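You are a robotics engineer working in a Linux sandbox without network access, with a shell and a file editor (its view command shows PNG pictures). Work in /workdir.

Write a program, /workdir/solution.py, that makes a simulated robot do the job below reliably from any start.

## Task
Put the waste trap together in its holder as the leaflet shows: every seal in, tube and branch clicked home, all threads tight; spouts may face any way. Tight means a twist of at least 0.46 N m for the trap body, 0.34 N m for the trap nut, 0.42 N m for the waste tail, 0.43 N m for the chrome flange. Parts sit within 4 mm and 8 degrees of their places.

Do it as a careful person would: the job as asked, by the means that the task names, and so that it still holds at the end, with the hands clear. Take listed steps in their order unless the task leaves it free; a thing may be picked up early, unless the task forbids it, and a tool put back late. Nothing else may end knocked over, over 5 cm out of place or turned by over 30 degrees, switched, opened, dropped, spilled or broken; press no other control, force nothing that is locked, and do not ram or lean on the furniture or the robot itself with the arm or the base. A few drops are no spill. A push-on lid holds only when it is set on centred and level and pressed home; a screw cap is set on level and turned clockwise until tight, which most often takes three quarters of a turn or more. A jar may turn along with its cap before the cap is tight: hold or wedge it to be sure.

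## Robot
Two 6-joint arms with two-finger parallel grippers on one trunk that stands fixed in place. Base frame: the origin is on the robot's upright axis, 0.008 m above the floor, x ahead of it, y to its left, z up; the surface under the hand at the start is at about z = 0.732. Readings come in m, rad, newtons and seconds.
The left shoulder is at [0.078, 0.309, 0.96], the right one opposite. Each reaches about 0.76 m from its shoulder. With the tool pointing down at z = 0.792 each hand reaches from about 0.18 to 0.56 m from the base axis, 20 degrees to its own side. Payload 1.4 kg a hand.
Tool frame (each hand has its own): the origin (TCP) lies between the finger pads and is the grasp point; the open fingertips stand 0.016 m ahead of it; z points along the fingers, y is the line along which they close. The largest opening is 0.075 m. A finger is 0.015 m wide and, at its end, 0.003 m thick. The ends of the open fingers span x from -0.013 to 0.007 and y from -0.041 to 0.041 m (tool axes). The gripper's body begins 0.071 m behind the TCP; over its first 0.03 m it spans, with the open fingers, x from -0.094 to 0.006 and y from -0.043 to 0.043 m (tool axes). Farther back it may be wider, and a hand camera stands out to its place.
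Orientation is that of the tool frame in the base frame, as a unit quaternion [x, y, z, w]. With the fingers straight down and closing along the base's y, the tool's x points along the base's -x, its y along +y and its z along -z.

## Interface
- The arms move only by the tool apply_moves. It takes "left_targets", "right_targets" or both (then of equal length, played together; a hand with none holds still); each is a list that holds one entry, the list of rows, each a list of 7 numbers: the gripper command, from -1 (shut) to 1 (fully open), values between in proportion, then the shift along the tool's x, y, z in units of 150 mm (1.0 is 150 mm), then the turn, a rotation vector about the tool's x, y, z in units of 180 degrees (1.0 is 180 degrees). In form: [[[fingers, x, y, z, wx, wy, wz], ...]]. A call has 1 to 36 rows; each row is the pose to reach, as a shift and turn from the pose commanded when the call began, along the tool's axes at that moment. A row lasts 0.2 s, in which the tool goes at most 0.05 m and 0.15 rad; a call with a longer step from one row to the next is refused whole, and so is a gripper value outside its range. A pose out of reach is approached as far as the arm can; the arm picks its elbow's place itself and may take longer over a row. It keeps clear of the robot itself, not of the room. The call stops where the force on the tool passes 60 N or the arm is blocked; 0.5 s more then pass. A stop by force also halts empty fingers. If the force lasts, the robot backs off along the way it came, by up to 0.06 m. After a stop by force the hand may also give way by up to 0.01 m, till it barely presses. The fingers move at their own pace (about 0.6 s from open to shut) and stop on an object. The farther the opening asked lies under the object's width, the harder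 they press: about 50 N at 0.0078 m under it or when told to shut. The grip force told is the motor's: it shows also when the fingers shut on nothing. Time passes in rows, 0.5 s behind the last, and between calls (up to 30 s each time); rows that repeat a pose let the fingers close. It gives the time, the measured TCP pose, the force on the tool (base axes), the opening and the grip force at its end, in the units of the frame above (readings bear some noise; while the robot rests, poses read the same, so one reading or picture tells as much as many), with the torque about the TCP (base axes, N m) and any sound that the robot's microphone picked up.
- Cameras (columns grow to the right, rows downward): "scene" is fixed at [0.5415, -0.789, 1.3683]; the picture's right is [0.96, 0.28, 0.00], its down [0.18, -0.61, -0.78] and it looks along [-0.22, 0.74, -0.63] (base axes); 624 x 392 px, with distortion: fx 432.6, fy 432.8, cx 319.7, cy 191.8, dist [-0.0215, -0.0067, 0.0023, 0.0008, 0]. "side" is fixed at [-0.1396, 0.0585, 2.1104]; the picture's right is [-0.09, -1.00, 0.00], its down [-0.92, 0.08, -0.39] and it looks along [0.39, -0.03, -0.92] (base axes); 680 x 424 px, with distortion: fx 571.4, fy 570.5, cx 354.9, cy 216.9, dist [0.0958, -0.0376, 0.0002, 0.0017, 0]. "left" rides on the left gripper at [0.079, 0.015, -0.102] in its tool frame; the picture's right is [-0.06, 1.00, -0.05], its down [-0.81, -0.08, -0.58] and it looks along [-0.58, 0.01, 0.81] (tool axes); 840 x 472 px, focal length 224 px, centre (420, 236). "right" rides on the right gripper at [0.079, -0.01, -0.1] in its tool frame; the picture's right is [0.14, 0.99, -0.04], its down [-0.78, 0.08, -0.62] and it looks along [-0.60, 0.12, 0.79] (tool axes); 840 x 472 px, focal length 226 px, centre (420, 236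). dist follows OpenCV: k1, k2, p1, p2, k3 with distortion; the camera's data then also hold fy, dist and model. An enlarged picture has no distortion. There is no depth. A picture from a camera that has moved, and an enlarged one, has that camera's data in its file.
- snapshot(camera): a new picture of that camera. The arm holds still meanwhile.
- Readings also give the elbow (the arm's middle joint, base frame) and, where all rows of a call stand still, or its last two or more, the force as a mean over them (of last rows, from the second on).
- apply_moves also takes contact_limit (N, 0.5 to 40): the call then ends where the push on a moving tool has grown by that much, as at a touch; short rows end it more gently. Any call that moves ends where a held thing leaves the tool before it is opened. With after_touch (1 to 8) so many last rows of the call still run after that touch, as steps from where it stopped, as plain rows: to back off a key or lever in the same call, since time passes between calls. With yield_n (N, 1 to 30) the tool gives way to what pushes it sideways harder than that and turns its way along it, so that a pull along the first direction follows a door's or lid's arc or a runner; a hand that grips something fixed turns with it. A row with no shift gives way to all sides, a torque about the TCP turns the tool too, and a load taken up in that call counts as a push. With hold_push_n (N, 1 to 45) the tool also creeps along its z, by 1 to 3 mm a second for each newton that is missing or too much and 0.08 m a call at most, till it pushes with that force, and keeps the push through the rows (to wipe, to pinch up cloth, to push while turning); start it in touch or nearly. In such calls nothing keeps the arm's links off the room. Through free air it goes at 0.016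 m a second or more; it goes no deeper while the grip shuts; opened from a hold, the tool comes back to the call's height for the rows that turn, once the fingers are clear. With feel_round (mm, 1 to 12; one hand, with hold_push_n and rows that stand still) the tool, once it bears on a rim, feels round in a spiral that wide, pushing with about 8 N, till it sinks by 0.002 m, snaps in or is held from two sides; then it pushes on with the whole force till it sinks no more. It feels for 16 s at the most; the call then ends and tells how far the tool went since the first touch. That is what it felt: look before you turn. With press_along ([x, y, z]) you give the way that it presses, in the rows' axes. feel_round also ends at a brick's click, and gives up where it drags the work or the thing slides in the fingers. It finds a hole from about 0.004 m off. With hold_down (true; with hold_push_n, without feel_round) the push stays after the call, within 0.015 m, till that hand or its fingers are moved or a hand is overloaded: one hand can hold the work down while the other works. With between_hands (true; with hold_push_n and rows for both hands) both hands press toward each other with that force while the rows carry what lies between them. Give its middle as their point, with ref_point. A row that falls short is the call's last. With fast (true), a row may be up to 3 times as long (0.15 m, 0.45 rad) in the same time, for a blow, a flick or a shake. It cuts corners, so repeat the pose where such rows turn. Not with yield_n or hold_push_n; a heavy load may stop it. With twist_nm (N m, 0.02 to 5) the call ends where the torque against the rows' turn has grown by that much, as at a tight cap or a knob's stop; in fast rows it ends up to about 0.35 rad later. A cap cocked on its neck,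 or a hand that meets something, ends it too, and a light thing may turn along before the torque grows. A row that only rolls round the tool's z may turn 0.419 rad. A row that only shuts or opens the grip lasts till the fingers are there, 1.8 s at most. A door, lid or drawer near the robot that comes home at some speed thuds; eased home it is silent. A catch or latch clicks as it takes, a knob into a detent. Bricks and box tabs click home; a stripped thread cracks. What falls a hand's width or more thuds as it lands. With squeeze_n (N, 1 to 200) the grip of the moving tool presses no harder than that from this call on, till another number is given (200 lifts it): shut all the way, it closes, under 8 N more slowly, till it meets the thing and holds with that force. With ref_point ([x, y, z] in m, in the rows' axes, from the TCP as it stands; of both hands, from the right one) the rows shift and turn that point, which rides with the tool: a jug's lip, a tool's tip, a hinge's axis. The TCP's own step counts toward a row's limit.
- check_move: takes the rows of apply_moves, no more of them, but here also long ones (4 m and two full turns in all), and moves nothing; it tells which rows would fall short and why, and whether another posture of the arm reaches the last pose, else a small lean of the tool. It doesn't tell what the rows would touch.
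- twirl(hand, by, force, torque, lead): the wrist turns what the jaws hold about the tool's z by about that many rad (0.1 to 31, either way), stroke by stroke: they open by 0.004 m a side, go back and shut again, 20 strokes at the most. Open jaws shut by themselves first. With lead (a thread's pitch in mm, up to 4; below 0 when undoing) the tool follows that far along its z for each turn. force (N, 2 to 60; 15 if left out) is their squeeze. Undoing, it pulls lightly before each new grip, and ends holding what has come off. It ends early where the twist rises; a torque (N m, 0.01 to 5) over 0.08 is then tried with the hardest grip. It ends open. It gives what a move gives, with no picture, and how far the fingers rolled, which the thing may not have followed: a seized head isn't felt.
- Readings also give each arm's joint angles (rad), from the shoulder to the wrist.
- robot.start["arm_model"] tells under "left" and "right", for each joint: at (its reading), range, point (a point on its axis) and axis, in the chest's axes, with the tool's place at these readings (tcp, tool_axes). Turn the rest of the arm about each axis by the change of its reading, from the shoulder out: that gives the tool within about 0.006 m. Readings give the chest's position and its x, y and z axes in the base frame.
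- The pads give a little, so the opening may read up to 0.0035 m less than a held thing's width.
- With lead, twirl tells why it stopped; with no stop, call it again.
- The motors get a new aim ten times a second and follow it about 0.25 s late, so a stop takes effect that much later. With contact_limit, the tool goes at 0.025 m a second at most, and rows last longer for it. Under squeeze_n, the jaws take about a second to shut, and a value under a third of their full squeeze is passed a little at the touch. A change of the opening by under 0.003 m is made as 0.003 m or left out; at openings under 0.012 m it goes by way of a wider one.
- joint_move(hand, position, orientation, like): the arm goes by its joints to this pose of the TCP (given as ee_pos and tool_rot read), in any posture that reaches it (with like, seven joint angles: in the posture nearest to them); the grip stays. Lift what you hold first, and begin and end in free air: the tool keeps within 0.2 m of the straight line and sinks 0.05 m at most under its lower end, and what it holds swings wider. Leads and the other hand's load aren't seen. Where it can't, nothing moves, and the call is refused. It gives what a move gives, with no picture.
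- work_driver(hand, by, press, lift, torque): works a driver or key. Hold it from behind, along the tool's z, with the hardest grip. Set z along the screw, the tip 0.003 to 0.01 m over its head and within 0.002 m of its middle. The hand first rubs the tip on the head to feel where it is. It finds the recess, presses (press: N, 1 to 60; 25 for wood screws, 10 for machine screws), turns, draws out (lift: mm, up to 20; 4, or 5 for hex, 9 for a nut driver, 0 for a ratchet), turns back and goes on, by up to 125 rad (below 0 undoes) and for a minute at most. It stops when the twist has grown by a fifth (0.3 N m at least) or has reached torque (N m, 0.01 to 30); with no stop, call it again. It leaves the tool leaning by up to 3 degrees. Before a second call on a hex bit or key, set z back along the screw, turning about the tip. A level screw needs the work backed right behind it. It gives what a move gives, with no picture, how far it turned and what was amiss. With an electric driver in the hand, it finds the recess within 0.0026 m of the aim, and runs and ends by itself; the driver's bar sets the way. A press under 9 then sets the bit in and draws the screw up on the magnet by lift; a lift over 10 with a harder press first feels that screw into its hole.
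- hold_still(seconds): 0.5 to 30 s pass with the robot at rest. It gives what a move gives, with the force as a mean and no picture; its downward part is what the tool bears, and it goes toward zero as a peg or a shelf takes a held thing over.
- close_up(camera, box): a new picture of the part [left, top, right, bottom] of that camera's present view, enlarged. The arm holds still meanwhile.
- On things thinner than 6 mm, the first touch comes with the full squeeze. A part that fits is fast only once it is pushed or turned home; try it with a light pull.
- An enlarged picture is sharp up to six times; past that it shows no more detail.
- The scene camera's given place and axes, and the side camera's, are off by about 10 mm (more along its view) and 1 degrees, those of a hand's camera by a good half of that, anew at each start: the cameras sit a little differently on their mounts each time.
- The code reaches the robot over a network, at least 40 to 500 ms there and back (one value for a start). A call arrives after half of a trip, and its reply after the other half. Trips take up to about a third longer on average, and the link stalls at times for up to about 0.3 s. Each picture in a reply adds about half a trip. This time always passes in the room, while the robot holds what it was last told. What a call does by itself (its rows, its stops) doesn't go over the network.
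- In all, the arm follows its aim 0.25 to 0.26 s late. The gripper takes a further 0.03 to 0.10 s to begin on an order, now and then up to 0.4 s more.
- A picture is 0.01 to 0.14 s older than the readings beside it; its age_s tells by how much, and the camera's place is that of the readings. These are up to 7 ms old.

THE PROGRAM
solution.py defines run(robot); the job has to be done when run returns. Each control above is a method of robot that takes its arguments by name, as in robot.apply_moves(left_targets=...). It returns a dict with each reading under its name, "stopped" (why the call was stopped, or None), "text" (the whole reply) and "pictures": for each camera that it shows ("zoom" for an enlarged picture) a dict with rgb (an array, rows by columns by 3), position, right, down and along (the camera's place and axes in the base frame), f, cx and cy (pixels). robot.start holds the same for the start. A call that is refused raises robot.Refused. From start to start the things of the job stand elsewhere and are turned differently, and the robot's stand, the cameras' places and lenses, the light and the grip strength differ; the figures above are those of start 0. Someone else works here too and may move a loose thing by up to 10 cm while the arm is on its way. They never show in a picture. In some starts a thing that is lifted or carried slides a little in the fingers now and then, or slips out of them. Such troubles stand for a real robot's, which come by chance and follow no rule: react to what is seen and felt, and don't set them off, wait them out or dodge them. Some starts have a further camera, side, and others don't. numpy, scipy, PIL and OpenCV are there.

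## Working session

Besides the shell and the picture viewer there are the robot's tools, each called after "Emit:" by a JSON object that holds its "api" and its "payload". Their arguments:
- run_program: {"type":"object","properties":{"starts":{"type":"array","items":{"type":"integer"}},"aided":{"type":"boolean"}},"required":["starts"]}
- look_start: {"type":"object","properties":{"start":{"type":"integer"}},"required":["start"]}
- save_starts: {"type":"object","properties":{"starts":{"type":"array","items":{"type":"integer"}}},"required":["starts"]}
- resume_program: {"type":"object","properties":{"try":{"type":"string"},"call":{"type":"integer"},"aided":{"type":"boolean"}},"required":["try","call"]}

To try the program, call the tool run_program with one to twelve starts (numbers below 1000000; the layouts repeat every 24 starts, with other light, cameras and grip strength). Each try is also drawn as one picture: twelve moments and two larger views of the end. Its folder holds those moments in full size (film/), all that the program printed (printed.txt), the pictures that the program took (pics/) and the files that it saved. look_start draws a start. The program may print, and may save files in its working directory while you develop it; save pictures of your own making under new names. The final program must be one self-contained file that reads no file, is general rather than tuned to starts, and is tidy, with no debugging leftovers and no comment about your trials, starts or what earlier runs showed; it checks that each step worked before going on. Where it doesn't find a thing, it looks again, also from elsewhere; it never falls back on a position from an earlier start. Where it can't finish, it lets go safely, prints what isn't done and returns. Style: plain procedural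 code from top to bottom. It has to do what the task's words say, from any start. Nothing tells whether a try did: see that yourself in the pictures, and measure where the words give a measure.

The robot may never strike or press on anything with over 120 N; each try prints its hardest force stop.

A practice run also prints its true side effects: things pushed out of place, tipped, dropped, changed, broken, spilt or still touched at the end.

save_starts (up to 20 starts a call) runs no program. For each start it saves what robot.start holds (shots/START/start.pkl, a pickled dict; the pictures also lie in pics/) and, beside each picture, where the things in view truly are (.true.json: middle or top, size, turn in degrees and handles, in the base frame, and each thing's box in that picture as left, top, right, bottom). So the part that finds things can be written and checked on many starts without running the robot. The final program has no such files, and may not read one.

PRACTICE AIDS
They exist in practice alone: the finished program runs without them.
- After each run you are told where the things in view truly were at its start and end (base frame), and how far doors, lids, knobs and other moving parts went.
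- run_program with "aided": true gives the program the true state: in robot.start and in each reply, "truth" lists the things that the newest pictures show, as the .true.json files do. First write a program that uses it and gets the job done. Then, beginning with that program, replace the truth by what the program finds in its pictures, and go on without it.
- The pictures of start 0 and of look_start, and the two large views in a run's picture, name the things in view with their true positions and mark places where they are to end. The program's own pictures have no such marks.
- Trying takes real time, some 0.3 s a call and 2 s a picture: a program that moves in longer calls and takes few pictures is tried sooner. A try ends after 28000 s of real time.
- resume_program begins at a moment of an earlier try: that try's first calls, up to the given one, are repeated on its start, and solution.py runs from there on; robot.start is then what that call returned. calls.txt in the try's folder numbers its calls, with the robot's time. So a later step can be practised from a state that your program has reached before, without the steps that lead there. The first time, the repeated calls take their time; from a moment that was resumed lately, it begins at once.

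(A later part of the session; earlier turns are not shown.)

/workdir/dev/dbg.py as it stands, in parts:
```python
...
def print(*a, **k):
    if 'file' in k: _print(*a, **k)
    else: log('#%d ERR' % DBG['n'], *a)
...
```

```bash
cd /workdir; cat src/i_survey.py src/j_work.py src/z_main.py
```

```text
# ---------------------------------------------------------------- the survey

def survey():
    """Look over the board with both hands, calibrate the arms from these pictures, and find the parts."""
    views = []
    for hand in HANDS:
        go(hand, [park_joints(hand)], gap=0.05)
    for hand in HANDS:
        mounted = False
        for pose in SURVEY_POSES:
            go(hand, [survey_joints(hand, pose)], rest=2)
            views.append(look(hand))
            if not mounted:
                fingers = finger_edges(hand, true_joints(hand), 0.085)[0]
                mounted = calibrate_mount(look(hand, np.r_[fingers, fingers + 0.02 * true_pose(hand)[1][:, 2]]))
        go(hand, [park_joints(hand)])
        balance_colours(hand, views)
    calibrate([locate_camera(view) for view in views])
    find_board(views)
    find_parts(views)
    board = world["board"]
    for hand in HANDS:
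        for far in (0.11, -0.09):
            spot, taken = board["centre"] + board["axes"] @ [far, 0.32 * SIDE[hand], 0], []
            for _ in range(2):
                taken += view_from_above(hand, spot, taken)
            views += taken
    calibrate(views)
    find_board(views)
    find_parts(views)
    for name in [name for name in SECTIONS if name not in world["parts"]]:
        world["parts"].update({name: part for part in find_again(name, views, world["board"]["area"] + [[-0.04], [0.04]])})
    if "trap cup" not in world["parts"]:
        search("trap cup")
    return views  # dev


def trust_in(guess, views):
    """A guess counts less if few views show it, if it may be the leaflet or the board's edge, or if it has proved wrong before."""
    refuted = sum(np.linalg.norm(middle_of(guess) - middle_of(wrong)) < (20 if is_lying(guess) else 6) * MM
                  and guess["axis"] @ wrong["axis"] > 0.95 for wrong in world["refuted"])
    far, aside, _ = (middle_of(guess) - world["board"]["centre"]) @ world["board"]["axes"]
    at_leaflet = far > BOARD_HALF[0] - 0.02 * is_lying(guess) and abs(aside) < 0.23
    at_edge = is_lying(guess) and beyond_board(middle_of(guess)) > 0
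    return (0, 0.35, 0.85, 1)[len(best_views(views, guess, 3))] * 0.7 ** (refuted + int(at_leaflet) + int(at_edge))


def find_again(name, views, area):
    """Find a part that has been moved or has fallen, whichever way up it is now."""
    others = [part for other, part in world["parts"].items() if other != name]
    feet = [(name, board_height() + raised) for raised in (0, -BOARD_STEP, BAR_HEIGHT)[:2 + (name in RINGS)]]
    guesses = standing_guesses(feet, views, area)
    if name not in EITHER_WAY_UP:
        guesses += [dict(guess, score=0.9 * guess["score"]) for guess in standing_guesses(feet[:1], views, area, flipped=True)]
    if name not in RINGS or all(guess["score"] < 0.3 for guess in guesses):
        guesses += [dict(guess, score=0.9 * guess["score"]) for guess in lying_guesses(name, views, area, others)]
    guesses = [dict(guess, score=guess["score"] * trust_in(guess, views)) for guess in guesses]
    log('  guesses', [(r1(g['foot'], 1e3, 0), r1(g['axis']), round(float(g['score']), 2)) for g in sorted(guesses, key=lambda g: -g['score'])[:4]])
    return [with_spout(part, views) for part in share_out(guesses, others) if part["score"] > 0.2]


def hover_over_trap(hand, name, spare=0.0):
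    """Bring an empty hand over the place of a part on the trap, if it gets there with some reach to spare."""
    (cost, spin), load = min(((fitting_spin(hand, load, spare), load) for load in ways_to_hold(name, range(20, 61, 10))),
                             key=lambda option: option[0][0] + option[1]["lean"])
    if cost < np.inf:
        take_turn(hand)
        travel(hand, joints_holding(hand, load, rim_for(name) + 0.04 * UP, spin), FULL_GAP, rest=1)
    return cost < np.inf


def check_trap(name):
    """Look with one hand, then with the other, whether a part is on the trap."""
    for hand in HANDS:
        if hover_over_trap(hand, name):
            if is_on_trap(hand, name):
                return True
            del world["parts"][name]
    return False


def search(name):
    """Look for a part, first round its last known place, then all over the board."""
    board, last = world["board"], world["parts"].pop(name, None)
    spots = [board["centre"] + board["axes"] @ [far, aside, 0] for aside in (-0.3, -0.15, 0.15, 0.3) for far in (-0.08, 0.09)]
    if last and name in SEATS and over_trap(last) and check_trap(name):
        return
    if last:
        spots = [np.r_[last["foot"][:2], board_height()], *sorted(spots, key=lambda spot: np.linalg.norm(spot - last["foot"]))]
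    found = []
    for spot in spots:
        hand, views = nearest_hand(spot), []
        for _ in range(3):
            views += view_from_above(hand, spot, views)
        dbg_views(views)
        found += find_again(name, views, np.array([spot[:2] - 0.15, spot[:2] + 0.15])) if views else []
        if any(part["score"] > 0.38 or name in RINGS for part in found):
            break
    if not found:
        raise RuntimeError(f"the {name} is nowhere to be seen")
    world["parts"][name] = max(found, key=lambda part: part["score"])
    world["missing"].discard(name)


def doubt(name):
    """Give up the place at which a part was thought to be."""
    world["missing"].add(name)
    world["refuted"].append(world["parts"][name])


# ---------------------------------------------------------------- picking up and putting down

def nearby(part):
    return [other for name, other in world["parts"].items()
            if name != part["name"] and np.linalg.norm(other["foot"] - part["foot"]) < 0.13]


def held_part(hand):
    position, axes = true_pose(hand)
    return moved(world[hand]["load"], position, turn_vector(axes), np.zeros(3))


def as_load(hand, part):
    position, axes = true_pose(hand)
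    return moved(part, -position, turn_vector(axes.T), position)


def grips(hand, load):
    """Whether the fingers stand as far apart as the part is wide."""
    return max(load["width"] - 5 * MM, 1 * MM) < reading(hand, "finger_gap") < load["width"] + 2.5 * MM


def check_hold(hand):
    load = world[hand]["load"]
    if load and world[hand]["gap"] == 0 and not grips(hand, load):
        if world["reply"]["stopped"] or reading(hand, "finger_gap") < 1.2 * MM:
            world["missing"].add(load["name"])
            let_go(hand, held_part(hand))
            raise RuntimeError(f"the {load['name']} slipped out of the fingers")


def shown_in(view, points, others):
    """Which points are in the picture and hidden neither by the hand nor by the other parts."""
    sight = points + np.arange(1, 90, 1.5)[:, None, None] * MM * unit(view["place"] - points)
    shown = in_picture(view, points) & ~behind_hand(view, points)
    for other in others:
        shown &= ~inside_part(other, sight).any(0)
    return shown


def colour_share(part, view, others=()):
    """The share of a part, as far as it is not hidden, that shows its colour in a view."""
    points = points_within(part)
    points = points[shown_in(view, points, others)]
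    return float(np.mean(colour_match(part["name"], [view], points) > 0.03)) if len(points) > 8 else 0.0


def ring_outline(part, view, others):
    """Points on a ring's outline in a view, and their directions; the edges' normals point away from the ring."""
    corners, (first, second) = section(part["name"]), across_axes(part["axis"])
    angles = np.arange(60)[:, None] * np.pi / 30
    out = np.cos(angles) * first + np.sin(angles) * second
    points, directions = part["foot"] + corners[:, :1, None] * out + corners[:, 1:, None] * part["axis"], np.cross(part["axis"], out)
    across = (project(view, points) * edge_normals(view, points.mean(0), directions)).sum(-1)
    points = np.r_[points[across.argmax(0), range(60)], points[across.argmin(0), range(60)]]
    shown = shown_in(view, points, [part, *others])
    return points[shown], np.r_[directions, -directions][shown]


def colour_steps(view, pixels, normals, reach):
    """For each point, how many pixels along its normal the ring's colour ends, and how clearly."""
    width = 8
    steps = np.arange(-np.ceil(2 * reach) - width, np.ceil(2 * reach) + width) / 2 + 0.25
    match = cv2.remap(view["match"], np.float32(pixels[:, None] + steps[:, None] * normals[:, None]), None, cv2.INTER_LINEAR)
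    means = np.lib.stride_tricks.sliding_window_view(match, width, axis=1).mean(-1)
    clear, places = np.maximum(means[:, :-width] - means[:, width:], 0), steps[width - 1:-width] + 0.25
    best = (clear * np.exp(-0.4 * (places / reach) ** 2)).argmax(1)
    return places[best], clear[range(len(best)), best] ** 2


def locate_ring(guesses, view, others):
    """Fit a ring to the outline of its colour, starting from each guess. Returns the best fit and the share of its outline found."""
    colours, found = cv2.GaussianBlur(view["rgb"], (0, 0), 0.8), []
    own, paper, board = (likeness(name, view, colours) for name in (guesses[0]["name"], "paper", "board"))
    odds = (own / (paper + board + 0.11)) ** 2
    view["match"] = odds / (odds + 1)
    for part in guesses:
        for reaches in ((4, 2.5), (2.5, 1.5), (1, 0.6)):
            outline = ring_outline(part, view, others)
            part = moved(part, *fit_edges([(view, *outline)], middle_of(part), 4 * MM, 10 * DEG, reaches, colour_steps)[:2])
        (part,), edges = refine([part], [view], others, 1 * MM, 2 * DEG, reaches=(0.7, 0.5, 0.4))
        share = fit_edges([(view, *ring_outline(part, view, others))], middle_of(part), 1e-6, 1e-6, [0.7], colour_steps)[2]
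        share *= len(outline[0]) / (len(outline[0]) + 15)
        found.append((share * (edges + 0.2), part, share))
    return max(found, key=lambda result: result[0])[1:]


def scattered(part, shift=3 * MM):
    """A part as it is, and a little shifted and tilted in many ways."""
    return [part] + [moved(part, shift * way, 8 * DEG * tilt) for way, tilt in np.random.default_rng(0).normal(size=(15, 2, 3))]


def locate_part(part, view, others, reach):
    """Fit a part's edges near where it is expected, tilted if need be. Returns the best fit and the share of its edges found."""
    needed = 0.0
    for tilt in [0 * UP] + [angle * DEG * way for angle in (8, 16) for way in heading(np.arange(angle) * 2 * np.pi / angle)]:
        rough = measure([moved(part, 0, tilt)], view, others, reach, reach, 4 * DEG)[0]
        (seen,), edges = refine(rough, [view], others, tilt_spread=4 * DEG)
        if edges >= needed:
            best, share, needed = seen, edges, edges * (1.15 if tilt.any() else 1.3)
        if share > 0.55:
            break
    return best, share


def see_part(hand, name):
    """Measure a loose part from near by."""
    part, others = world["parts"][name], nearby(world["parts"][name])
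    view, share = look(hand, box_around(part, 0.016)), 0.0
    if not (name in RINGS and over_trap(part)):
        part, share = locate_part(part, view, others, 14 * MM)
    if name in RINGS and share < 0.55:
        part, share = max((part, share), locate_ring(scattered(part), view, others), key=lambda result: result[1])
    if share < 0.3 or (share < 0.65 and colour_share(part, view, others) < 0.5):
        doubt(name)
        raise RuntimeError(f"the {name} is not where it was")
    if name in RINGS and on_bar(part) and part["axis"][2] > np.cos(5 * DEG):
        world["bars"] = [part if bar["name"] == name and np.linalg.norm(bar["foot"] - part["foot"]) < 0.04 else bar
                         for bar in world["bars"]]
    world["parts"][name] = part
    return part


def step_at_top(tube, view):
    """From 0 to 1, how dark a line runs between the tube's end face and its flank, as at a step but not at a chamfer."""
    top, axis = top_of(tube), tube["axis"]
    sideways = unit(np.cross(axis, view["place"] - top))
    angles = np.arange(-66, 66, 1)[:, None, None] * DEG
    radii, depths = (np.interp(np.arange(33), [0, 8, 24, 32], knots)[:, None] * MM for knots in ([14.2, 15.1, 16, 16], [0, 0, 1.2, 3]))
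    points = top + radii * (np.cos(angles) * np.cross(sideways, axis) + np.sin(angles) * sideways) - depths * axis
    shades = cv2.remap(np.float32(view["rgb"]).mean(-1), np.float32(project(view, points)), None, cv2.INTER_LINEAR)
    shades = shades.reshape(11, 12, 33).mean(1)
    brim = np.minimum(np.maximum.accumulate(shades, 1), np.maximum.accumulate(shades[:, ::-1], 1)[:, ::-1])
    return (brim - shades).max(1).mean() / (np.ptp(shades, axis=1).mean() + 10)


def orient_tube():
    """Look at the dip tube's ends from near by; the end with the step is its foot."""
    tube, steps = world["parts"]["dip tube"], [0.25, 0.25]
    for end in range(2):
        options = [(3.5, None, None)]
        for hand in HANDS:
            q, sight = viewpoints(hand, top_of(tube), 0.03, len(world["refuted"]))
            slant = np.arccos(-unit(sight) @ tube["axis"]) / DEG
            lines = np.linspace([[top_of(tube)], [middle_of(tube)]] + 0.012 * UP, top_of(tube) - sight, 16)
            hidden = np.maximum(1 - room_distance(lines, ["dip tube"]).min((0, 1)) / 0.012, 0)
            cost = ((slant - 53) / 10) ** 2 + 200 * (np.linalg.norm(sight, axis=1) - 0.14) ** 2 + 3 * unit(sight)[:, 2] + 5 * hidden
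            options += zip(cost, [hand] * len(q), q)
        _, hand, q = min(options, key=lambda option: option[0])
        if hand:
            take_turn(hand)
            travel(hand, q, rest=2)
            tube = see_part(hand, "dip tube")
            view = look(hand, box_around(tube, 6 * MM)[8:])
            seen = measure([tube], view, nearby(tube), 3 * MM, 3 * MM, 4 * DEG)[0]
            steps[end] = step_at_top(refine(seen, [view], nearby(tube), tilt_spread=4 * DEG)[0][0], view)
        tube = world["parts"]["dip tube"] = turned_over(tube)
    log('#%d ENDS' % DBG['n'], r1(steps, 1, 2))
    if steps[0] > steps[1]:
        world["parts"]["dip tube"] = turned_over(tube)


def see_load(hand, view, others=()):
    """Measure where the held part sits in the fingers."""
    held = held_part(hand)
    if held["name"] in RINGS:
        held, share = locate_ring(scattered(held), view, others)
    else:
        slid, slid_share = locate_part(held, view, others, 8 * MM)
        (held,), share = refine([held], [view], others, tilt_spread=4 * DEG)
        held, share = (slid, slid_share) if slid_share > share + 0.05 else (held, share)
    if held["name"] in ("chrome flange", "basin stopper"):  # one mirrors, the other squashes: their size does not tell their distance
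        anchor, sight = top_of if held["name"] == "chrome flange" else middle_of, unit(middle_of(held) - view["place"])
        held = moved(held, ((anchor(held_part(hand)) - anchor(held)) @ sight) * sight)
    if share > 0.25:
        world[hand]["load"] = as_load(hand, held)


def note_miss(hand, load):
    """Remember a hold that failed. After a few of them the part is looked for anew."""
    world["missed"].append((hand, load["side"], load["lean"]))
    if len(world["missed"]) % 3 == 0:
        doubt(load["name"])


def hover_over(hand, load):
    """Bring the open fingers over a loose part, as it is seen from there. Returns its pose, the spin and the joint angles."""
    for looked in range(5):
        cost, pose, spin = best_grasp(hand, load, world["parts"][load["name"]], staying=looked > 0)
        if cost == np.inf:
            break
        hover = joints_holding(hand, load, pose["foot"] + hover_height(pose) * UP, spin, pose["axis"])
        if looked and is_at(hand, hover, 16, 16) and np.abs(hover - true_joints(hand))[4:].max() < 18 * DEG:
            return pose, spin, hover
        travel(hand, hover, opening_for(load), rest=1)
        try:
            see_part(hand, load["name"])
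        except RuntimeError:
            if len(world["refuted"]) > 1:  # the part may be hidden from here
                world["missed"].append((hand, load["side"], load["lean"]))
            raise
    note_miss(hand, load)
    raise RuntimeError(f"the {load['name']} cannot be gripped as planned")


def lift_off(hand, grasp, clear, hover):
    """Lift what was gripped. A ring that jams on its bar comes free when it is pushed the way the fingers point."""
    load = world[hand]["load"]
    for ahead in (3 * MM, 12 * MM):
        go(hand, [clear + fine_step(hand, clear, ahead * true_pose(hand)[1][:, 2] * [1, 1, 0]), hover], speed=0.5)
        if load["name"] not in RINGS or is_at(hand, hover, 25, 22):
            return
        go(hand, [clear, grasp], speed=0.5)
    let_go(hand, held_part(hand))
    note_miss(hand, load)
    raise RuntimeError(f"the {load['name']} sticks fast")


def pick(hand, load):
    """Take a loose part into the given hold, and lift it unless it is already started on the trap."""
    name = load["name"]
    take_turn(hand)
    pose, spin, hover = hover_over(hand, load)
    off_bar = name in RINGS and not on_bar(pose)
    lowest = 2.5 * MM * (name not in RINGS) if is_lying(pose) else max(tips_under(load) - 0.5 * MM, 0) * off_bar
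    path = [joints_holding(hand, load, pose["foot"] + (lowest + height) * UP, spin, pose["axis"])
            for height in (hover_height(pose) - 0.015, 0.008, 0.004, 0.002, 0)]
    go(hand, path[:-1], speed=0.4)
    settle(hand, path[-1], 1.8, 0.8 if is_soft(name) else 1.5, 6)
    if is_at(hand, path[-1], 4, 2 if name in RINGS else 3.5):
        command(hand, [], grip=0)
    if world[hand]["gap"] or not grips(hand, load):
        note_miss(hand, load)
        rise(hand, 0.03, grip=opening_for(load))
        raise RuntimeError(f"the grasp missed the {name}")
    axes = true_pose(hand)[1]
    world[hand]["load"] = dict(load, spout=world["parts"].pop(name)["spout"] @ axes, weight=WEIGHTS.get(name, 0),
                               foot=load["foot"] + (miss(hand, path[-1]) - lowest * UP) @ axes * [1, 0, 1])
    if not is_started(pose):
        lift_off(hand, path[-1], path[1], hover)
        see_load(hand, look(hand, box_around(held_part(hand), 0.012)))


def let_go(hand, part):
    opening = opening_for(world[hand]["load"])
    world[hand]["load"], world["parts"][part["name"]] = None, part
    rise(hand, hover_height(part), grip=opening)


def free_spots(hand, name):
    """Places on the board with room for a part, the handiest first."""
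    board = world["board"]
    spots = board["centre"] + np.reshape(np.mgrid[-0.13:0.11:0.02, -0.32:0.33:0.02, 0:1].T, (-1, 3)) @ board["axes"].T
    room = room_distance(spots + 0.01 * UP, [name]) - (SPOUTS[name][2] if name in SPOUTS else radius_of(name))
    worth = np.minimum(room, 0.035) - 0.5 * np.maximum(beyond_board(spots) + 0.09, 0)
    for user in (hand, nearest_hand(world["parts"]["trap cup"]["foot"])):
        worth -= 0.8 * (np.linalg.norm((spots - shoulder(user))[:, :2], axis=1) - 0.45) ** 2
    chosen = []
    for index in np.argsort(-worth):
        if room[index] > 0.008 and all(np.linalg.norm(spots[index] - spot) > 0.035 for spot in chosen):
            chosen.append(spots[index])
    return chosen[:10]


def best_place(hand, load):
    """Cost, pose and spin of the best way to put a held part on the board: upright, else with its top toward the arm, else on its top."""
    name, options = load["name"], [(np.inf, None, 0.0)]
    spots, lying = free_spots(hand, name), max(TOPPLED.get(name, [90])[0], 80)
    ways = [(0, 0, 0)] + [(8 + abs(angle) / 15, lying, angle) for angle in (0, 40, -40, 80, -80, 130, -130, 180)] + [(30, 180, 0)]
    for extra, tilt, angle in ways:
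        for rank, spot in enumerate(spots if min(option[0] for option in options) > extra else []):
            pose = toppled(name, spot, azimuth_of(shoulder(hand) - spot) + angle * DEG, tilt * DEG)
            cost, spin = best_spin(hand, load, pose, 0.03, carried=True)
            options.append((cost + extra + 0.05 * rank, pose, spin))
    return min(options, key=lambda option: option[0])


def put_down(hand):
    """Stand the held part on a free spot of the board, or lay it there."""
    cost, pose, spin = best_place(hand, world[hand]["load"])
    if cost == np.inf:
        raise RuntimeError(f"there is no place to put the {world[hand]['load']['name']} down")

    def at(height):
        return joints_holding(hand, world[hand]["load"], pose["foot"] + height * MM * UP, spin, pose["axis"])

    travel(hand, at(30))
    see_load(hand, look(hand, box_around(held_part(hand), 0.012)))
    for height in range(8, -21, -4):
        go(hand, [at(height + 3), at(height + 1), at(height)], speed=0.3)
        if (held_part(hand)["foot"] - pose["foot"])[2] > (height + 4) * MM and reading(hand, "ft_force")[2] > 1:
            break
    go(hand, [true_joints(hand)])
    part = held_part(hand)
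    let_go(hand, dict(pose, foot=part["foot"], spout=part["spout"]))


def plan_relay(part):
    """The cheapest way to bring a part to a handier place, standing if that can be: cost, hand and hold."""
    loads, best = ways_to_hold(part["name"], LEANS), (np.inf, None, None)
    if part["name"] in FOOT_GRIPS:
        loads = ([load for load in loads if part["name"] == "dip tube" or -56 * DEG < load["lean"] < 101 * DEG]
                 + [by_foot(load) for load in loads if not -124 * DEG < load["lean"] < 79 * DEG])
    if part["spout"].any() and all(best_grasp(hand, load, part)[0] > 12 for hand in HANDS for load in loads):
        loads += [by_spout(load) for load in loads]
    grasps = [(*best_grasp(hand, load, part), hand, load) for hand in HANDS for load in loads]
    for cost, pose, spin, hand, load in sorted(grasps, key=lambda grasp: grasp[0] + abs(grasp[4]["lean"])):
        cost += 2 * max(abs(load["lean"]) / DEG - 45, 0) / 45
        if cost < best[0]:
            axes = arm_at(hand, joints_holding(hand, load, pose["foot"], spin, pose["axis"]))[1]
            cost += best_place(hand, dict(load, spout=part["spout"] @ axes))[0]
            best = min(best, (cost, hand, load), key=lambda option: option[0])
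    return best


def fetch(name):
    """Take a part into a hold in which it can be fitted, if need be by way of a handier place. Returns the hand."""
    for _ in range(5):
        if name == "blue washer" and (len(world["missed"]) > 1 or not on_bar(world["parts"][name])):
            world["washer on bar"] = False
        cost, hand, load = plan_fitting(world["parts"][name])
        direct = cost < 4.5 or is_started(world["parts"][name])
        if not direct:
            relay = plan_relay(world["parts"][name])
            direct = cost < relay[0] + 2
            cost, hand, load = (cost, hand, load) if direct else relay
        if cost > 100:
            doubt(name)
            raise RuntimeError(f"the {name} is out of reach")
        pick(hand, load)
        if direct and not (is_soft(name) and tips_under(world[hand]["load"]) > 5 * MM):
            return hand
        put_down(hand)
    raise RuntimeError(f"the {name} did not come into a useful hold")


def run(robot):
    wake(robot)
    try:
        survey()
        for name in SEATS:
            fit(name)
        print("The trap is put together.")
    except (RuntimeError, robot.Refused) as trouble:
        print(f"Stopped: {trouble}. Not done: {', '.join(name for name in SEATS if name not in world['fitted'])}.")
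    if "parts" in world:
        try:
            free_hands()
            for hand in HANDS:
                park(hand)
        except (RuntimeError, robot.Refused) as trouble:
            print(f"The hands are not clear: {trouble}.")
```

```bash
cd /workdir; cat src/h_plan.py; cat dev/e20.py dev/e21.py dev/dbg.py dev/pz.py
```

```text
# ---------------------------------------------------------------- keeping clear of things

# Spheres (x, y, z, radius) in mm along the tool's axes; a finger's y counts from its pad.
FINGER_SPHERES = np.array([(x, radius - 0.3, z, radius) for z, radius, xs in [
    (14.5, 1.5, (5, 0, -5)), (8, 2.5, (4.5, -4, -11)), (0, 3.5, (3.5, -7, -17)), (-12, 5, (2.5, -12, -26)),
    (-28, 9, (0, -19, -38)), (-48, 13, (-3, -28, -53)), (-70, 15, (-5, -40, -72))] for x in xs]) * MM
HAND_SPHERES = np.array([(-19, 20, -90, 30), (-19, -20, -90, 30), (-69, 20, -90, 30), (-69, -20, -90, 30), (-44, 0, -125, 46),
                         (-44, 0, -166, 48), (20, 0, -120, 24), (50, 0, -114, 22)]) * MM


def load_spheres(load):
    name, (first, second) = load["name"], across_axes(load["axis"])
    angles, size = np.arange(10)[:, None] * np.pi / 5, min(6 * MM, height_of(name) / 2)
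    rim = (radius_of(name) - size) * (np.cos(angles) * first + np.sin(angles) * second)
    spheres = [np.c_[load["foot"] + rim + height * load["axis"], np.full(10, size)] for height in (size, height_of(name) - size)]
    spouts = [np.r_[foot + axis * (length - radius / 2), 1.2 * radius] for foot, axis, radius, length in cylinders_of(load)[1:]]
    return np.vstack(spheres + spouts)


def box_distance(points, half):
    outside = np.abs(points) - half
    return np.linalg.norm(np.maximum(outside, 0), axis=-1) + np.minimum(outside.max(-1), 0)


def room_distance(points, ignore):
    """Distance from the parts, their bars, the holder, the leaflet, what stands beside the board, and the robot's trunk."""
    board, along = world["board"], world["board"]["axes"][:, 1]
    shapes = [shape for name, part in world["parts"].items() if name not in world["fitted"]
              for shape in cylinders_of(part)[name in ignore:]]
    for part in (part for part in stack() if part["name"] not in ignore):
        shapes += cylinders_of(part) + [spout for error in (-20, 20) for spout in cylinders_of(moved(part, 0, error * DEG * UP))[1:]]
    for ring_place in world["bars"]:
        half = radius_of(ring_place["name"]) + 5 * MM
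        shapes.append((ring_place["foot"] - 6 * MM * UP - half * along, along, 7.5 * MM, 2 * half))
    local = (points - board["centre"]) @ board["axes"]
    far, aside, high = local[..., 0], np.abs(local[..., 1]), local[..., 2]
    nearest = np.minimum.reduce([
        box_distance(local - [0.0425, 0, 0], [0.05, 0.05, 0.016]),
        np.maximum.reduce([0.47 * (high + 0.011) - 0.88 * (far - 0.194), aside - 0.25, high - 0.27]),
        np.maximum.reduce([0.8 * high - 0.6 * (far - 0.21), 0.2 - far, high - 0.27]),
        np.maximum.reduce([0.85 * (high - 0.015) - 0.53 * (aside - 0.405), 0.405 - aside, -0.12 - far, high - 0.2]),
        box_distance(points - [0, 0, 0.82], [0.172, 0.47, 0.043])])
    for shape in shapes:
        nearest = np.minimum(nearest, cylinder_distance(points, *shape))
    return nearest


def clearance(hand, q, gap, load=None, ignore=(), landing=False):
    """How near the arm at joint angles q, and what it holds, come to anything.

    In a landing the fingers and their load may come right down to the board.
    """
    position, axes, joints = arm_at(hand, q)
    finger = FINGER_SPHERES + [0, gap / 2, 0, 0]
    low = np.vstack([finger, finger * [1, -1, 1, 1]] + ([load_spheres(load)] if load else []))
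    lens, frame = world[hand]["mount"]
    camera = [np.r_[lens + world[hand]["fit"][6:9] * MM - behind * frame[:, 2], 18 * MM] for behind in (7 * MM, 26 * MM)]
    local = np.vstack([low, HAND_SPHERES, *camera])
    forearm = np.array([[0, 0, 1, 0], [0, 0.25, 0.75, 0], [0, 0.5, 0.5, 0]]) @ joints
    motor = joints[..., 3, :] + 0.063 * np.cross(unit(joints[..., 3, :] - joints[..., 2, :]), heading(q[..., 0] + np.pi / 2))
    centres = np.concatenate([position[..., None, :] + local[:, :3] @ np.swapaxes(axes, -1, -2), forearm, motor[..., None, :]], -2)
    radii = np.r_[local[:, 3], 0.05, 0.045, 0.045, 0.04]
    over_board = centres[..., 2] - board_height() - radii
    if landing:
        leeway = np.where(np.arange(len(low)) < 2 * len(finger), 1 * MM, 6 * MM)
        over_board[..., :len(low)] = 5 * (over_board[..., :len(low)] + leeway)
    return np.minimum(room_distance(centres, ignore) - radii, over_board).min(-1)


def free_path(hand, goal, gap):
    """Waypoints to true joint angles that keep clear of everything."""
    start, state, rng = true_joints(hand), world[hand], np.random.default_rng(0)

    def free(q):
        return clearance(hand, q, max(gap, state["gap"]), state["load"])

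    def raised(q, count):
        position, axes, _ = arm_at(hand, q)
        shifts = rng.uniform(0.01, 0.2, (count, 1)) * UP - rng.uniform(-0.02, 0.16, (count, 1)) * heading(q[0])
        return joints_for(hand, position + shifts, np.broadcast_to(axes, (count, 3, 3)))

    def costs(vias):
        corners = np.concatenate([np.broadcast_to(start, vias[:, :1].shape), vias, np.broadcast_to(goal, vias[:, :1].shape)], 1)
        path = np.concatenate([np.linspace(corners[:, i], corners[:, i + 1], 10 + 8 * (i == 1), axis=1) for i in range(3)], 1)
        places = arm_at(hand, path)[0]
        wanted = np.minimum.reduce([np.full(path.shape[:2], 0.025)] + [
            min(free(end), 0.025) - 0.002 + 0.25 * np.linalg.norm(places - arm_at(hand, end)[0], axis=-1) for end in (start, goal)])
        lacking = np.maximum(wanted - free(path), 0).max(1)
        astray = np.maximum(beyond_board(places) + 0.04, 0).mean(1) * (state["load"] is not None)
        return lacking, 200 * lacking + np.linalg.norm(np.diff(places, axis=1), axis=-1).sum(1) + 10 * astray

    vias = np.linspace(start, goal, 4)[None, 1:3]
    if costs(vias)[0][0] > 0:
        middle = raised((start + goal) / 2, 30)
        vias = np.concatenate([vias, np.stack([middle, (middle + 3 * goal) / 4], 1), np.stack([raised(start, 70), raised(goal, 70)], 1)])
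        vias = np.clip(vias, JOINT_LOW + 0.08, JOINT_HIGH - 0.08)
        vias = vias[[costs(vias)[1].argmin()]]
    return [*vias[0], goal]


def travel(hand, goal, gap=None, rest=0):
    gap = world[hand]["gap"] if gap is None else gap
    for _ in range(3):
        if world[hand]["stopped"]:
            renew_command(hand)
        if go(hand, free_path(hand, goal, gap), gap=gap, rest=rest):
            rise(hand, 0.04)
        elif np.abs(world[hand]["aim"] - read_joints(hand)).max() < 4 * DEG:
            return
        world[hand]["stopped"] = True
    raise RuntimeError(f"something is in the {hand} arm's way")


def park(hand):
    if np.abs(true_joints(hand) - park_joints(hand)).max() > 0.15:
        travel(hand, park_joints(hand))


def nearest_hand(spot):
    return HANDS[int(spot[1] < 0)]


def take_turn(hand):
    """Only one arm is over the board at a time."""
    park(HANDS[hand == "left"])


# ---------------------------------------------------------------- choosing grasps and viewpoints

# Where a part is held, across its top, across its foot or by its wall:
# height of the fingertips over its foot, and its width there, in mm.
GRIPS = {"trap body": (53.5, 41.3), "dip tube": (48, 32), "yellow slip ring": (-4.5, 40), "trap nut": (6, 50.8),
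         "hose branch": (42.5, 41.4), "blue washer": (-5, 51), "waste tail": (25, 38.8), "overflow collar": (5.5, 51),
         "chrome flange": (15, 58), "basin stopper": (16, 15)}
FOOT_GRIPS = {"trap body": (13, 59), "dip tube": (22, 32), "trap nut": (18, 50.8), "hose branch": (9, 41), "waste tail": (16, 51),
              "chrome flange": (15, 30.8), "basin stopper": (8, 22.8)}
WALL_GRIPS = {"black cup seal": (-1.2, 3.3), "red pipe seal": (-1.2, 3), "blue washer": (-1.2, 3.9), "orange sink seal": (-0.5, 6.5)}
EITHER_WAY_UP = (*RINGS, "overflow collar")
LEANS = np.r_[-175:50:5, 50:60:2, 60:181:5]  # finest where the arm is at the end of its reach


def is_soft(name):
    """Whether a ring has to be taken by its wall to stay round. The washer, taken off its bar, also does in a grip across."""
    return name in WALL_GRIPS and not (name == "blue washer" and world["washer on bar"])


def grip_on(name):
    return np.multiply((WALL_GRIPS if is_soft(name) else GRIPS)[name], MM)


def opening_for(load):
    return min(FULL_GAP, load["width"] + (11 if load["side"] else 15 if load["name"] == "dip tube" else 22) * MM)


def as_held(name, lean, side=0):
    """A part in the tool's frame when the fingers lean by that much against its axis; a seal stands out to one side."""
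    axis = np.array([-np.sin(lean), 0, -np.cos(lean)])
    height = grip_on(name)[0] + 6.6 * MM * abs(np.sin(lean)) + 8 * MM * np.cos(lean)
    aside = side * (radius_of(name) - grip_on(name)[1] / 2)
    return dict(solid(name, PINCH - height * axis + [0, aside, 0], axis), lean=lean, side=side, width=grip_on(name)[1])


def by_foot(load):
    """The same hold, moved to the part's foot."""
    height, width = np.multiply(FOOT_GRIPS[load["name"]], MM)
    height += 8 * MM * np.cos(load["lean"]) - 6.6 * MM * abs(np.sin(load["lean"]))
    return dict(load, foot=PINCH - height * load["axis"], width=width)


def by_spout(load):
    """The same hold, moved to the end of the part's spout."""
    (height, radius, reach), spout = SPOUTS[load["name"]], np.cross(load["axis"], [0, 1, 0])
    return dict(load, foot=PINCH - (height + 5 * MM) * load["axis"] - (reach - 6 * MM) * spout, spout=spout, width=2 * radius)


def ways_to_hold(name, leans):
    return [as_held(name, lean * DEG, side) for lean in leans for side in ((-1, 1) if is_soft(name) else (0,))]


def tips_under(load):
    """How far the fingertips reach below a held part's foot."""
    return ((load["foot"] - FINGER_OUTLINE[3:5]) @ load["axis"]).max()


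def tilted_to(axis):
    """The shortest turn from upright to the axis."""
    return turn(unit(np.cross(UP, axis) + [1e-9, 0, 0]) * np.arccos(np.clip(axis[2], -1, 1)))


def joints_holding(hand, load, foot, spin, axis=UP):
    """Joint angles that bring a held part to a place; spin is the tool's azimuth about the part's axis."""
    across = unit(np.array([0, 1, 0]) - load["axis"][1] * load["axis"])
    axes = tilted_to(axis) @ turn(np.multiply.outer(spin, UP)) @ np.array([np.cross(across, load["axis"]), across, load["axis"]])
    position = foot - axes @ load["foot"]
    return joints_for(hand, position, np.broadcast_to(axes, (*position.shape, 3)))


def strain(hand, q, gap, load=None, ignore=()):
    """A cost for joint angles: high near obstacles and joint limits, infinite where the arm cannot be."""
    room = np.minimum(joint_room(q), joint_room(q - world[hand]["fit"][:6] * DEG))
    cost, possible = np.full(room.shape, np.inf), room > 0.03
    if possible.any():
        free, (_, _, bend, _, yaw, roll) = clearance(hand, q[possible], gap, load, ignore, landing=True), q[possible].T
        cost[possible] = (np.where(free > -2 * MM, 4 * np.exp(-np.maximum(free, -0.01) / (3.5 * MM)), np.inf)
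                          + 2 * np.exp(-room[possible] / 0.1) + 3 * np.maximum(1.25 - bend, 0) ** 2 + 0.3 * yaw ** 2 + 0.1 * roll ** 2)
    return cost


SPINS = np.arange(-180, 180, 8) * DEG


def best_spin(hand, load, pose, rise, ignore=(), carried=False, staying=False):
    """Cost and spin of the best way to hold a part in a pose and at some height above that.

    With staying, the way in which the hand already stands over it is favoured.
    """
    support = board_height() + (0 if is_lying(pose) else max(tips_under(load) + 3 * MM, 0))
    sunk = max(support - extent(pose)[0], -6 * MM * is_lying(pose))
    feet = pose["foot"] + (sunk + np.array([0, 0.5, 1])[:, None, None] * rise) * UP
    q = joints_holding(hand, load, feet, SPINS, pose["axis"])
    cost = strain(hand, q, opening_for(load), load if carried else None, (load["name"], *ignore)).max(0)
    cost = np.maximum(cost, strain(hand, q[0], load["width"], None, (load["name"], *ignore)))
    if load["spout"].any() and not carried:
        cost += (np.linalg.norm(arm_at(hand, q[0])[1] @ load["spout"] - pose["spout"], axis=1) / (12 * DEG)) ** 4
    if staying:
        cost -= 2 * np.exp(-(np.abs(q[2] - true_joints(hand)).max(1) / 0.4) ** 2)
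    return cost.min(), SPINS[cost.argmin()]


def hover_height(part):
    """How far over its grasp the hand first looks at a part."""
    return 0.03 + max(0.0, extent(part)[1] - (part["foot"] + grip_on(part["name"])[0] * part["axis"])[2])


def over_trap(part):
    return np.linalg.norm((middle_of(part) - world["parts"]["trap cup"]["foot"])[:2]) < 0.035


def on_bar(part):
    return part["foot"][2] > board_height() + BAR_HEIGHT / 2 and not over_trap(part)


def best_grasp(hand, load, part, staying=False):
    """The best way to get a part as it lies into this hold: cost, the pose that it is taken to have, and spin."""
    poses = [(0.0, part)]
    gripped = part["foot"] + sum(((PINCH - load["foot"]) @ load[way]) * part[way] for way in ("axis", "spout"))
    if is_lying(part):
        poses += [((angle / 3) ** 2, moved(part, 0, angle * DEG * UP, gripped)) for angle in (-10, -5, 5, 10)]
        if part["name"] in EITHER_WAY_UP:
            poses += [(cost, turned_over(pose)) for cost, pose in poses]
    elif 0 < part["axis"][2] < np.cos(3 * DEG):
        poses.append((np.arccos(part["axis"][2]) / (10 * DEG), moved(part, 0, -turn_vector(tilted_to(part["axis"])), gripped)))
    options = []
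    missed = sum(2 * np.exp(-((load["lean"] - lean) / 0.2) ** 2) for *hold, lean in world["missed"] if hold == [hand, load["side"]])
    for extra, pose in poses:
        ignore = world["fitted"] if over_trap(pose) and not load["side"] else ()
        cost, spin = best_spin(hand, load, pose, hover_height(pose), ignore, staying=staying)
        options.append((cost + extra + missed, pose, spin))
    return min(options, key=lambda option: option[0])


def viewpoints(hand, spot, lowest, seed=0):
    """Free joint angles at which a hand, at least so high over a spot, has that in view, and its lines of sight to it."""
    rng = np.random.default_rng(seed)
    axes = tool_axes(rng.uniform(-np.pi, np.pi, 9000), rng.uniform(-30, 40, 9000) * DEG)
    position = spot + rng.uniform([-0.2, -0.2, lowest], [0.15, 0.2, lowest + 0.09], (9000, 3))
    place, frame = world[hand]["mount"]
    sight = spot - position - axes @ place
    seen = np.einsum("ni,nij->nj", unit(sight), axes @ frame)
    q = joints_for(hand, position, axes)
    usable = (joint_room(q) > 0.12) & (np.abs(seen[:, 0]) < 0.45) & (seen[:, 1] < -0.15) & (seen[:, 1] > -0.5) & (seen[:, 2] > 0)
    usable[usable] = clearance(hand, q[usable], world[hand]["gap"]) > 0.02
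    return q[usable], sight[usable]


def view_from_above(hand, spot, taken=()):
    """Take a wide picture of a spot from a steep and near viewpoint that differs from those of the views taken."""
    q, sight = viewpoints(hand, spot, 0.11, len(taken))
    worth = -unit(sight)[:, 2] - 2 * np.linalg.norm(sight, axis=1)
    for view in taken:
        worth -= 0.6 * np.exp(-(np.linalg.norm(unit(sight) - unit(spot - view["place"]), axis=1) / 0.45) ** 2)
    if not len(q):
        return []
    take_turn(hand)
    travel(hand, q[worth.argmax()], rest=2)
    return [look(hand)]
def setup(robot):
    restore(robot, '/workdir/dev/w201.pkl'); DBG.update(max=250, verbose=0, w=200); DBG['truth'].update(truth_of(robot.start))
    DBG['truth'].setdefault('trap cup', dict(centre=[.58, -.012, .781], tilt=0, yaw=0))
    for n in ('black cup seal', 'trap body', 'dip tube'):
        world['parts'][n] = seated(n); world['fitted'].append(n)
    world['parts']['red pipe seal'] = seated('red pipe seal', .040); world['fitted'].append('red pipe seal')
    del world['parts']['yellow slip ring']
    world['left'].update(aim=read_joints('left'), stopped=True, gap=FULL_GAP); renew_command('right'); world['right']['gap'] = 0
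    lean = np.arccos(-true_pose('right')[1][2, 2]); log('lean', lean / DEG)
    world['right']['load'] = as_held('yellow slip ring', lean)
    see_load('right', look('right', box_around(held_part('right'), 0.012))); see_joint('right'); see_joint('right')
def peek(hand, tag):
    look_at_joint(hand, seated('red pipe seal', .045)); T = DBG['truth']
    log('#%d' % DBG['n'], tag, r1(reading(hand, 'ft_force')), 'Y', rel('yellow slip ring'), 'R', rel('red pipe seal'))
def run(robot):
    setup(robot); hand = 'left'; name = world['fitted'].pop()
    for hand in HANDS[:1]:
        log(hover_over_trap(hand, name), 'lean', np.arccos(-true_pose(hand)[1][2, 2]) / DEG, 'spin', spin_of(hand) / DEG)
        for k in range(4):
            see_on_trap(hand, name); p = world['parts'][name]
            log('  off', r1(middle_of(p) - rim_for(name), 1e3), 'way', r1(overhang(p)[1]), 'axis', r1(p['axis'], 1, 2))
            if k < 3 and overhang(p)[0] > 0: nudge_seal(hand, p)
            else: break
_s2 = settle
def settle(hand, q, *a, **k):
    _s2(hand, q, *a, **k)
    if hand == 'left': peek(hand, 'tip')


import pickle, time, os
np.set_printoptions(precision=4, suppress=True, linewidth=170)
DBG = dict(n=0, truth={}, log=None, img=0)
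def log(*a):
    if DBG['log'] is None: DBG['log'] = open('log.txt', 'w')
    print(*a, file=DBG['log'], flush=True)
def truth_of(reply): return {t['name']: t for t in reply.get('truth', [])}
def r1(v, k=1, d=1): return np.round(np.asarray(v) * k, d).tolist()
def rep(hand, tag=''):
    r = world['reply']; q = read_joints(hand); p = true_pose(hand)[0]
    if 'trap cup' in world.get('parts', {}): p = p - world['parts']['trap cup']['foot']
    log('#%d' % DBG['n'], tag, hand[0], 'p', r1(p, 1e3), 'a-q', r1(world[hand]['aim'] - q, 1 / DEG), 'F', r[hand + '_ft_force'], 'Tz', r[hand + '_ft_torque'][2], 'g', r1(r[hand + '_finger_gap'], 1e3), r[hand + '_gripper_force'], r.get('sound') or r.get('sounds') or '', (r['stopped'] or '')[:90])
def slim(): return {k: v for k, v in world.items() if k not in ('robot', 'reply', 'filled', 'within')}
def pack(v, q=None):
    v = {k: x for k, x in v.items() if k not in ('tensor', 'maps', 'cache', 'match')}
    v['rgb'] = cv2.imencode('.png', v['rgb'])[1] if q is None else cv2.imencode('.jpg', v['rgb'], [cv2.IMWRITE_JPEG_QUALITY, q, cv2.IMWRITE_JPEG_SAMPLING_FACTOR, cv2.IMWRITE_JPEG_SAMPLING_FACTOR_444])[1]
    return v
def checkpoint(tag):
    pickle.dump((DBG['n'], slim()), open('ck%d.pkl' % DBG['n'], 'wb')); log('CHECKPOINT', DBG['n'], tag)
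def restore(robot, path):
    DBG['n'], w = pickle.load(open(path, 'rb')); world.clear(); world.update(w); world.update(robot=robot, reply=robot.start); world.setdefault('missing', set()); world.setdefault('missed', []); world.setdefault('tipped', False); world.setdefault('popped', False); world.setdefault('refuted', []); world.setdefault('spouts', {})
_call = call
def call(control, **a):
    DBG['calls'] = DBG.get('calls', 0) + 1; assert DBG['calls'] < DBG.get('max', 400)
    r = _call(control, **a); DBG['n'] += 1; DBG['truth'].update(truth_of(r))
    for l in r.get('text', '').split('\n'):
        if control not in ('close_up', 'snapshot') and l and not l.startswith(('left_', 'right_', 'left joints', 'right joints', 'chest', 'time_s', 'stops so far')): log('#%d TEXT' % DBG['n'], l[:DBG.get('w', 90)])
    return r
_measure = measure
def measure(parts, view, others=(), *a, **k):
    out, share = _measure(parts, view, others, *a, **k); os.makedirs('m', exist_ok=True); DBG['img'] += 1
    pickle.dump(dict(view=pack(view, 93), before=parts, after=out, others=others, share=share, truth=dict(DBG['truth']), args=(a, k)), open('m/%03d_%d.pkl' % (DBG['n'], DBG['img']), 'wb'))
    if DBG.get('verbose', 1): log('  measure', DBG['n'], parts[-1]['name'], 'moved', r1(middle_of(out[-1]) - middle_of(parts[-1]), 1e3), 'tilt', r1(out[-1]['axis'][:2], 1 / DEG), 'share %.2f' % share)
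    return out, share
def rel(name):
    T = DBG['truth']
    if name not in T or name not in SEATS or 'trap cup' not in T or SEATS[name][0] not in T: return ''
    base = SEATS[name][0]
    return 'T %s t%s ct%s' % (r1(tpos(name)[0] - tpos(base)[0] - height_of(base) / MM * UP, 1, 0), T[name]['tilt'], T[base]['tilt'])
_settle = settle
def settle(hand, q, *a, **k):
    n = DBG['n']; F = turn(-q[0] * UP); e0 = miss(hand, q); r = _settle(hand, q, *a, **k); log('  settle', DBG['n'] - n, r1(F @ e0, -1e3), r1(F @ miss(hand, q), -1e3)); return r
def sounds():
    return [l[:120] for l in world['reply']['text'].split('\n') if not l.startswith(('left', 'right', 'chest', 'time_s', 'stopped'))] or ''
def dbg_look(hand, name, tag):
    rep(hand, tag); part = held_part(hand) if world[hand]['load'] else seated(name); measure([part], look_at_joint(hand, part), upper_stack(), 2 * MM, 2 * MM); log('   ', rel(name), 'cup tilt', DBG['truth']['trap cup']['tilt'])
_see_joint = see_joint
def see_joint(hand):
    _see_joint(hand); n = world[hand]['load']['name']; h = held_part(hand); o = h['foot'] + MOUTHS.get(n, 0) * h['axis'] - rim_for(n)
    log('#%d joint' % DBG['n'], r1(o, 1e3), round(askew(h) / DEG), 'F', r1(reading(hand, 'ft_force'), 1, 0), 'ax', r1(stack_axis()[:2], 1 / DEG), rel(n))
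_locate_ring = locate_ring
def locate_ring(guesses, view, others, *a, **k):
    part = guesses[0]; out, share = _locate_ring(guesses, view, others, *a, **k); os.makedirs('m', exist_ok=True); DBG['img'] += 1
    pickle.dump(dict(view=pack(view, 93), before=[part], after=[out], others=others, share=share, truth=dict(DBG['truth']), ring=rim_for(part['name'])), open('m/%03d_%d.pkl' % (DBG['n'], DBG['img']), 'wb'))
    return out, share
def yaws(): return 'yaws %s' % [DBG['truth'].get(n, {}).get('yaw') for n in ('trap cup', 'hose branch') if n in world['fitted']]
_pick = pick
def pick(hand, load):
    log('#%d PICK' % DBG['n'], load['name'], hand, 'lean %d' % round(load['lean'] / DEG), load['side'], 't %d' % world['reply']['time_s']); _pick(hand, load); l = world[hand]['load']
    log('#%d picked' % DBG['n'], 'gap', r1(reading(hand, 'finger_gap'), 1e3), 'off', r1(middle_of(l) - middle_of(load), 1e3), r1(l['axis'] - load['axis'], 1 / DEG))
def tpos(name):
    T = DBG['truth']; t = T[name]; c = np.array(t['centre'], float)
    if name in SPOUTS: c = c - heading(t['yaw'] * DEG) * (t['size'][0] - t['size'][1]) / 2
    return (c - height_of(name) / 2 * UP - T['trap cup']['centre'] + 0.026 * UP) / MM, t['tilt']
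_print = print
def print(*a, **k):
    if 'file' in k: _print(*a, **k)
    else: log('#%d ERR' % DBG['n'], *a)
_fit = fit
def fit(name):
    try: _fit(name)
    finally: log('RESULT', name, rel(name), 'seat', SEATS[name][1], 't %d' % world['reply']['time_s'], time.strftime('%H:%M:%S'))
    checkpoint(name)
def dbg_joint(hand):
    keep = dict(world['parts']), world[hand]['load']; log('   (dbg)'); see_joint(hand); world['parts'], world[hand]['load'] = keep
def dbg_views(views):
    pickle.dump(([pack(v, 93) for v in views], slim(), dict(DBG['truth'])), open('views%d.pkl' % DBG['n'], 'wb'))
def begin(robot):
    s = int(os.getcwd().split('start')[-1]); wake(robot); DBG['truth'].update(truth_of(robot.start)); f = '/workdir/dev/sv/%d.pkl' % s
    if os.path.exists(f):
        w = pickle.load(open(f, 'rb'))[1]; world.update({k: w[k] for k in ('board', 'parts', 'bars')})
        for h in HANDS: world[h]['fit'] = w[h]['fit']; go(h, [park_joints(h)], gap=.05)
    else:
        survey(); pickle.dump((0, slim()), open('sv.pkl', 'wb'))
    log('BEGIN', time.strftime('%H:%M:%S')); return s
if 'run' in globals():
    _run = run
    def run(robot):
        import traceback
        try: _run(robot)
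        except Exception: log('CRASH', traceback.format_exc()); _print('CRASH')
        log('SPOUTS', {n: round((azimuth_of(v) / DEG - DBG['truth'][n]['yaw'] + 180) % 360 - 180) for n, v in world['spouts'].items() if n in DBG['truth'] and n in SPOUTS})
        log('FINAL', {n.split()[0 if n in RINGS else -1]: rel(n) for n in SEATS if n in world['fitted']})
# pz.py dir cols first last : crops round the red seal
import sys,glob,cv2,numpy as np,os
fs=sorted(glob.glob(sys.argv[1]+'/pics/*zoom.png'),key=lambda f:int(os.path.basename(f).split('_')[0]))[int(sys.argv[3]):int(sys.argv[4])]; cols=int(sys.argv[2]); ims=[]
for f in fs:
    i=cv2.imread(f)[::-1,::-1].copy(); b,g,r=np.float32(i).transpose(2,0,1); m=cv2.GaussianBlur(np.float32((r>1.9*g)&(r>1.9*b)),(0,0),45); y,x=np.unravel_index(m.argmax(),m.shape)
    c=cv2.getRectSubPix(i,(280,190),(float(x),float(y))); cv2.putText(c,os.path.basename(f)[:-9],(3,14),0,.45,(255,0,255),1); ims.append(c)
ims+=[0*ims[0]]*(-len(ims)%cols); cv2.imwrite('/workdir/dev/a.png',np.vstack([np.hstack(ims[k:k+cols]) for k in range(0,len(ims),cols)]))
```

```bash
cd /workdir; ls runs | tail -15; for d in runs/04[1-6]_*; do f=$d/log.txt; [ -f $f ] && grep -h "on trap" $f | grep -E "seal|washer" | awk -v d=$(basename $d) '{print d, $0}'; done | python3 -c "
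import sys,re,itertools
rows=[]
for l in sys.stdin:
    m=re.match(r'(\S+) #(\d+) on trap (\w+) .*?\[(.*?), (.*?)\] (\d+) (\S+) oh (\S+)(.*)',l)
    if m: rows.append(m.groups())
for k,g in itertools.groupby(rows,key=lambda r:(r[0],r[2])):
    g=list(g)
    if len(g)>1 or float(g[0][7])>1.0: print(k,' | '.join('a%s t%s oh%s'%(r[3],r[5],r[7] if float(r[7])>-99 else '-') for r in g))
print(len(rows))
"
```

```text
047_start202
047_start203
047_start204
047_start205
047_start206
047_start207
047_start208
047_start209
047_start210
047_start211
048_start207
049_start207
050_start207
052_start201
053_start201
('041_start10', 'orange') a3.0 t6 oh3.1 | a1.1 t4 oh1.1
('041_start18', 'red') a0.9 t9 oh1.1
('041_start21', 'red') a1.3 t14 oh1.5
('041_start23', 'red') a1.0 t30 oh3.1 | a0.5 t24 oh1.7
('041_start25', 'black') a1.2 t12 oh1.5
('041_start33', 'red') a1.4 t14 oh1.8 | a1.0 t10 oh1.2
('041_start44', 'black') a2.5 t13 oh3.1 | a2.4 t10 oh2.8 | a2.7 t9 oh3.1 | a2.2 t9 oh2.5
('042_start48', 'black') a2.9 t18 oh3.9 | a8.6 t36 oh13.7 | a0.2 t7 oh-
('042_start55', 'red') a1.7 t16 oh2.4 | a1.2 t30 oh3.5 | a0.8 t27 oh2.6 | a0.7 t26 oh2.5 | a0.7 t26 oh2.5 | a1.3 t14 oh1.8
('042_start62', 'red') a0.7 t14 oh1.2
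('042_start63', 'red') a2.0 t35 oh5.1 | a2.1 t33 oh4.9 | a2.0 t33 oh4.9 | a1.8 t32 oh4.4 | a1.9 t32 oh4.4 | a0.5 t11 oh0.7
('042_start64', 'black') a0.6 t19 oh2.0
('042_start64', 'red') a0.7 t20 oh1.7
('043_start116', 'black') a0.5 t17 oh1.6
('043_start116', 'orange') a4.3 t7 oh4.5 | a4.2 t7 oh4.3 | a4.1 t7 oh4.3 | a3.8 t7 oh3.9 | a3.9 t7 oh4.1 | a0.3 t1 oh-
('043_start56', 'red') a0.8 t12 oh1.1
('043_start68', 'red') a1.7 t15 oh2.2 | a1.7 t15 oh2.3
('043_start75', 'black') a0.9 t8 oh1.1
('043_start77', 'red') a1.5 t14 oh- | a0.9 t6 oh-
('043_start89', 'red') a0.7 t15 oh1.2
('043_start91', 'black') a1.1 t9 oh1.4
('045_start121', 'red') a0.9 t13 oh1.3
('045_start132', 'red') a1.0 t18 oh1.8
('045_start133', 'red') a0.6 t14 oh0.6 | a0.2 t8 oh-
('045_start134', 'red') a0.9 t11 oh1.2
('045_start136', 'black') a0.8 t12 oh1.3
('045_start74', 'red') a1.7 t12 oh2.0 | a0.5 t9 oh-
('046_start126', 'red') a0.7 t17 oh0.8 | a0.9 t17 oh-
('046_start128', 'red') a0.9 t12 oh1.2
('046_start130', 'red') a1.3 t12 oh1.7 | a0.1 t10 oh-
('046_start138', 'black') a3.4 t24 oh5.6 | a1.6 t19 oh2.8 | a1.5 t14 oh2.2
('046_start138', 'red') a1.1 t11 oh1.4
('046_start139', 'red') a1.4 t11 oh1.7 | a0.9 t10 oh1.2
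('046_start140', 'black') a1.2 t13 oh1.8
('046_start141', 'black') a1.6 t8 oh1.5
('046_start142', 'red') a0.6 t20 oh1.6 | a0.6 t17 oh- | a0.5 t4 oh-
('046_start143', 'orange') a19.2 t86 oh3.1 | a19.4 t81 oh4.3 | a22.0 t84 oh0.9 | a1.0 t5 oh-
262
```

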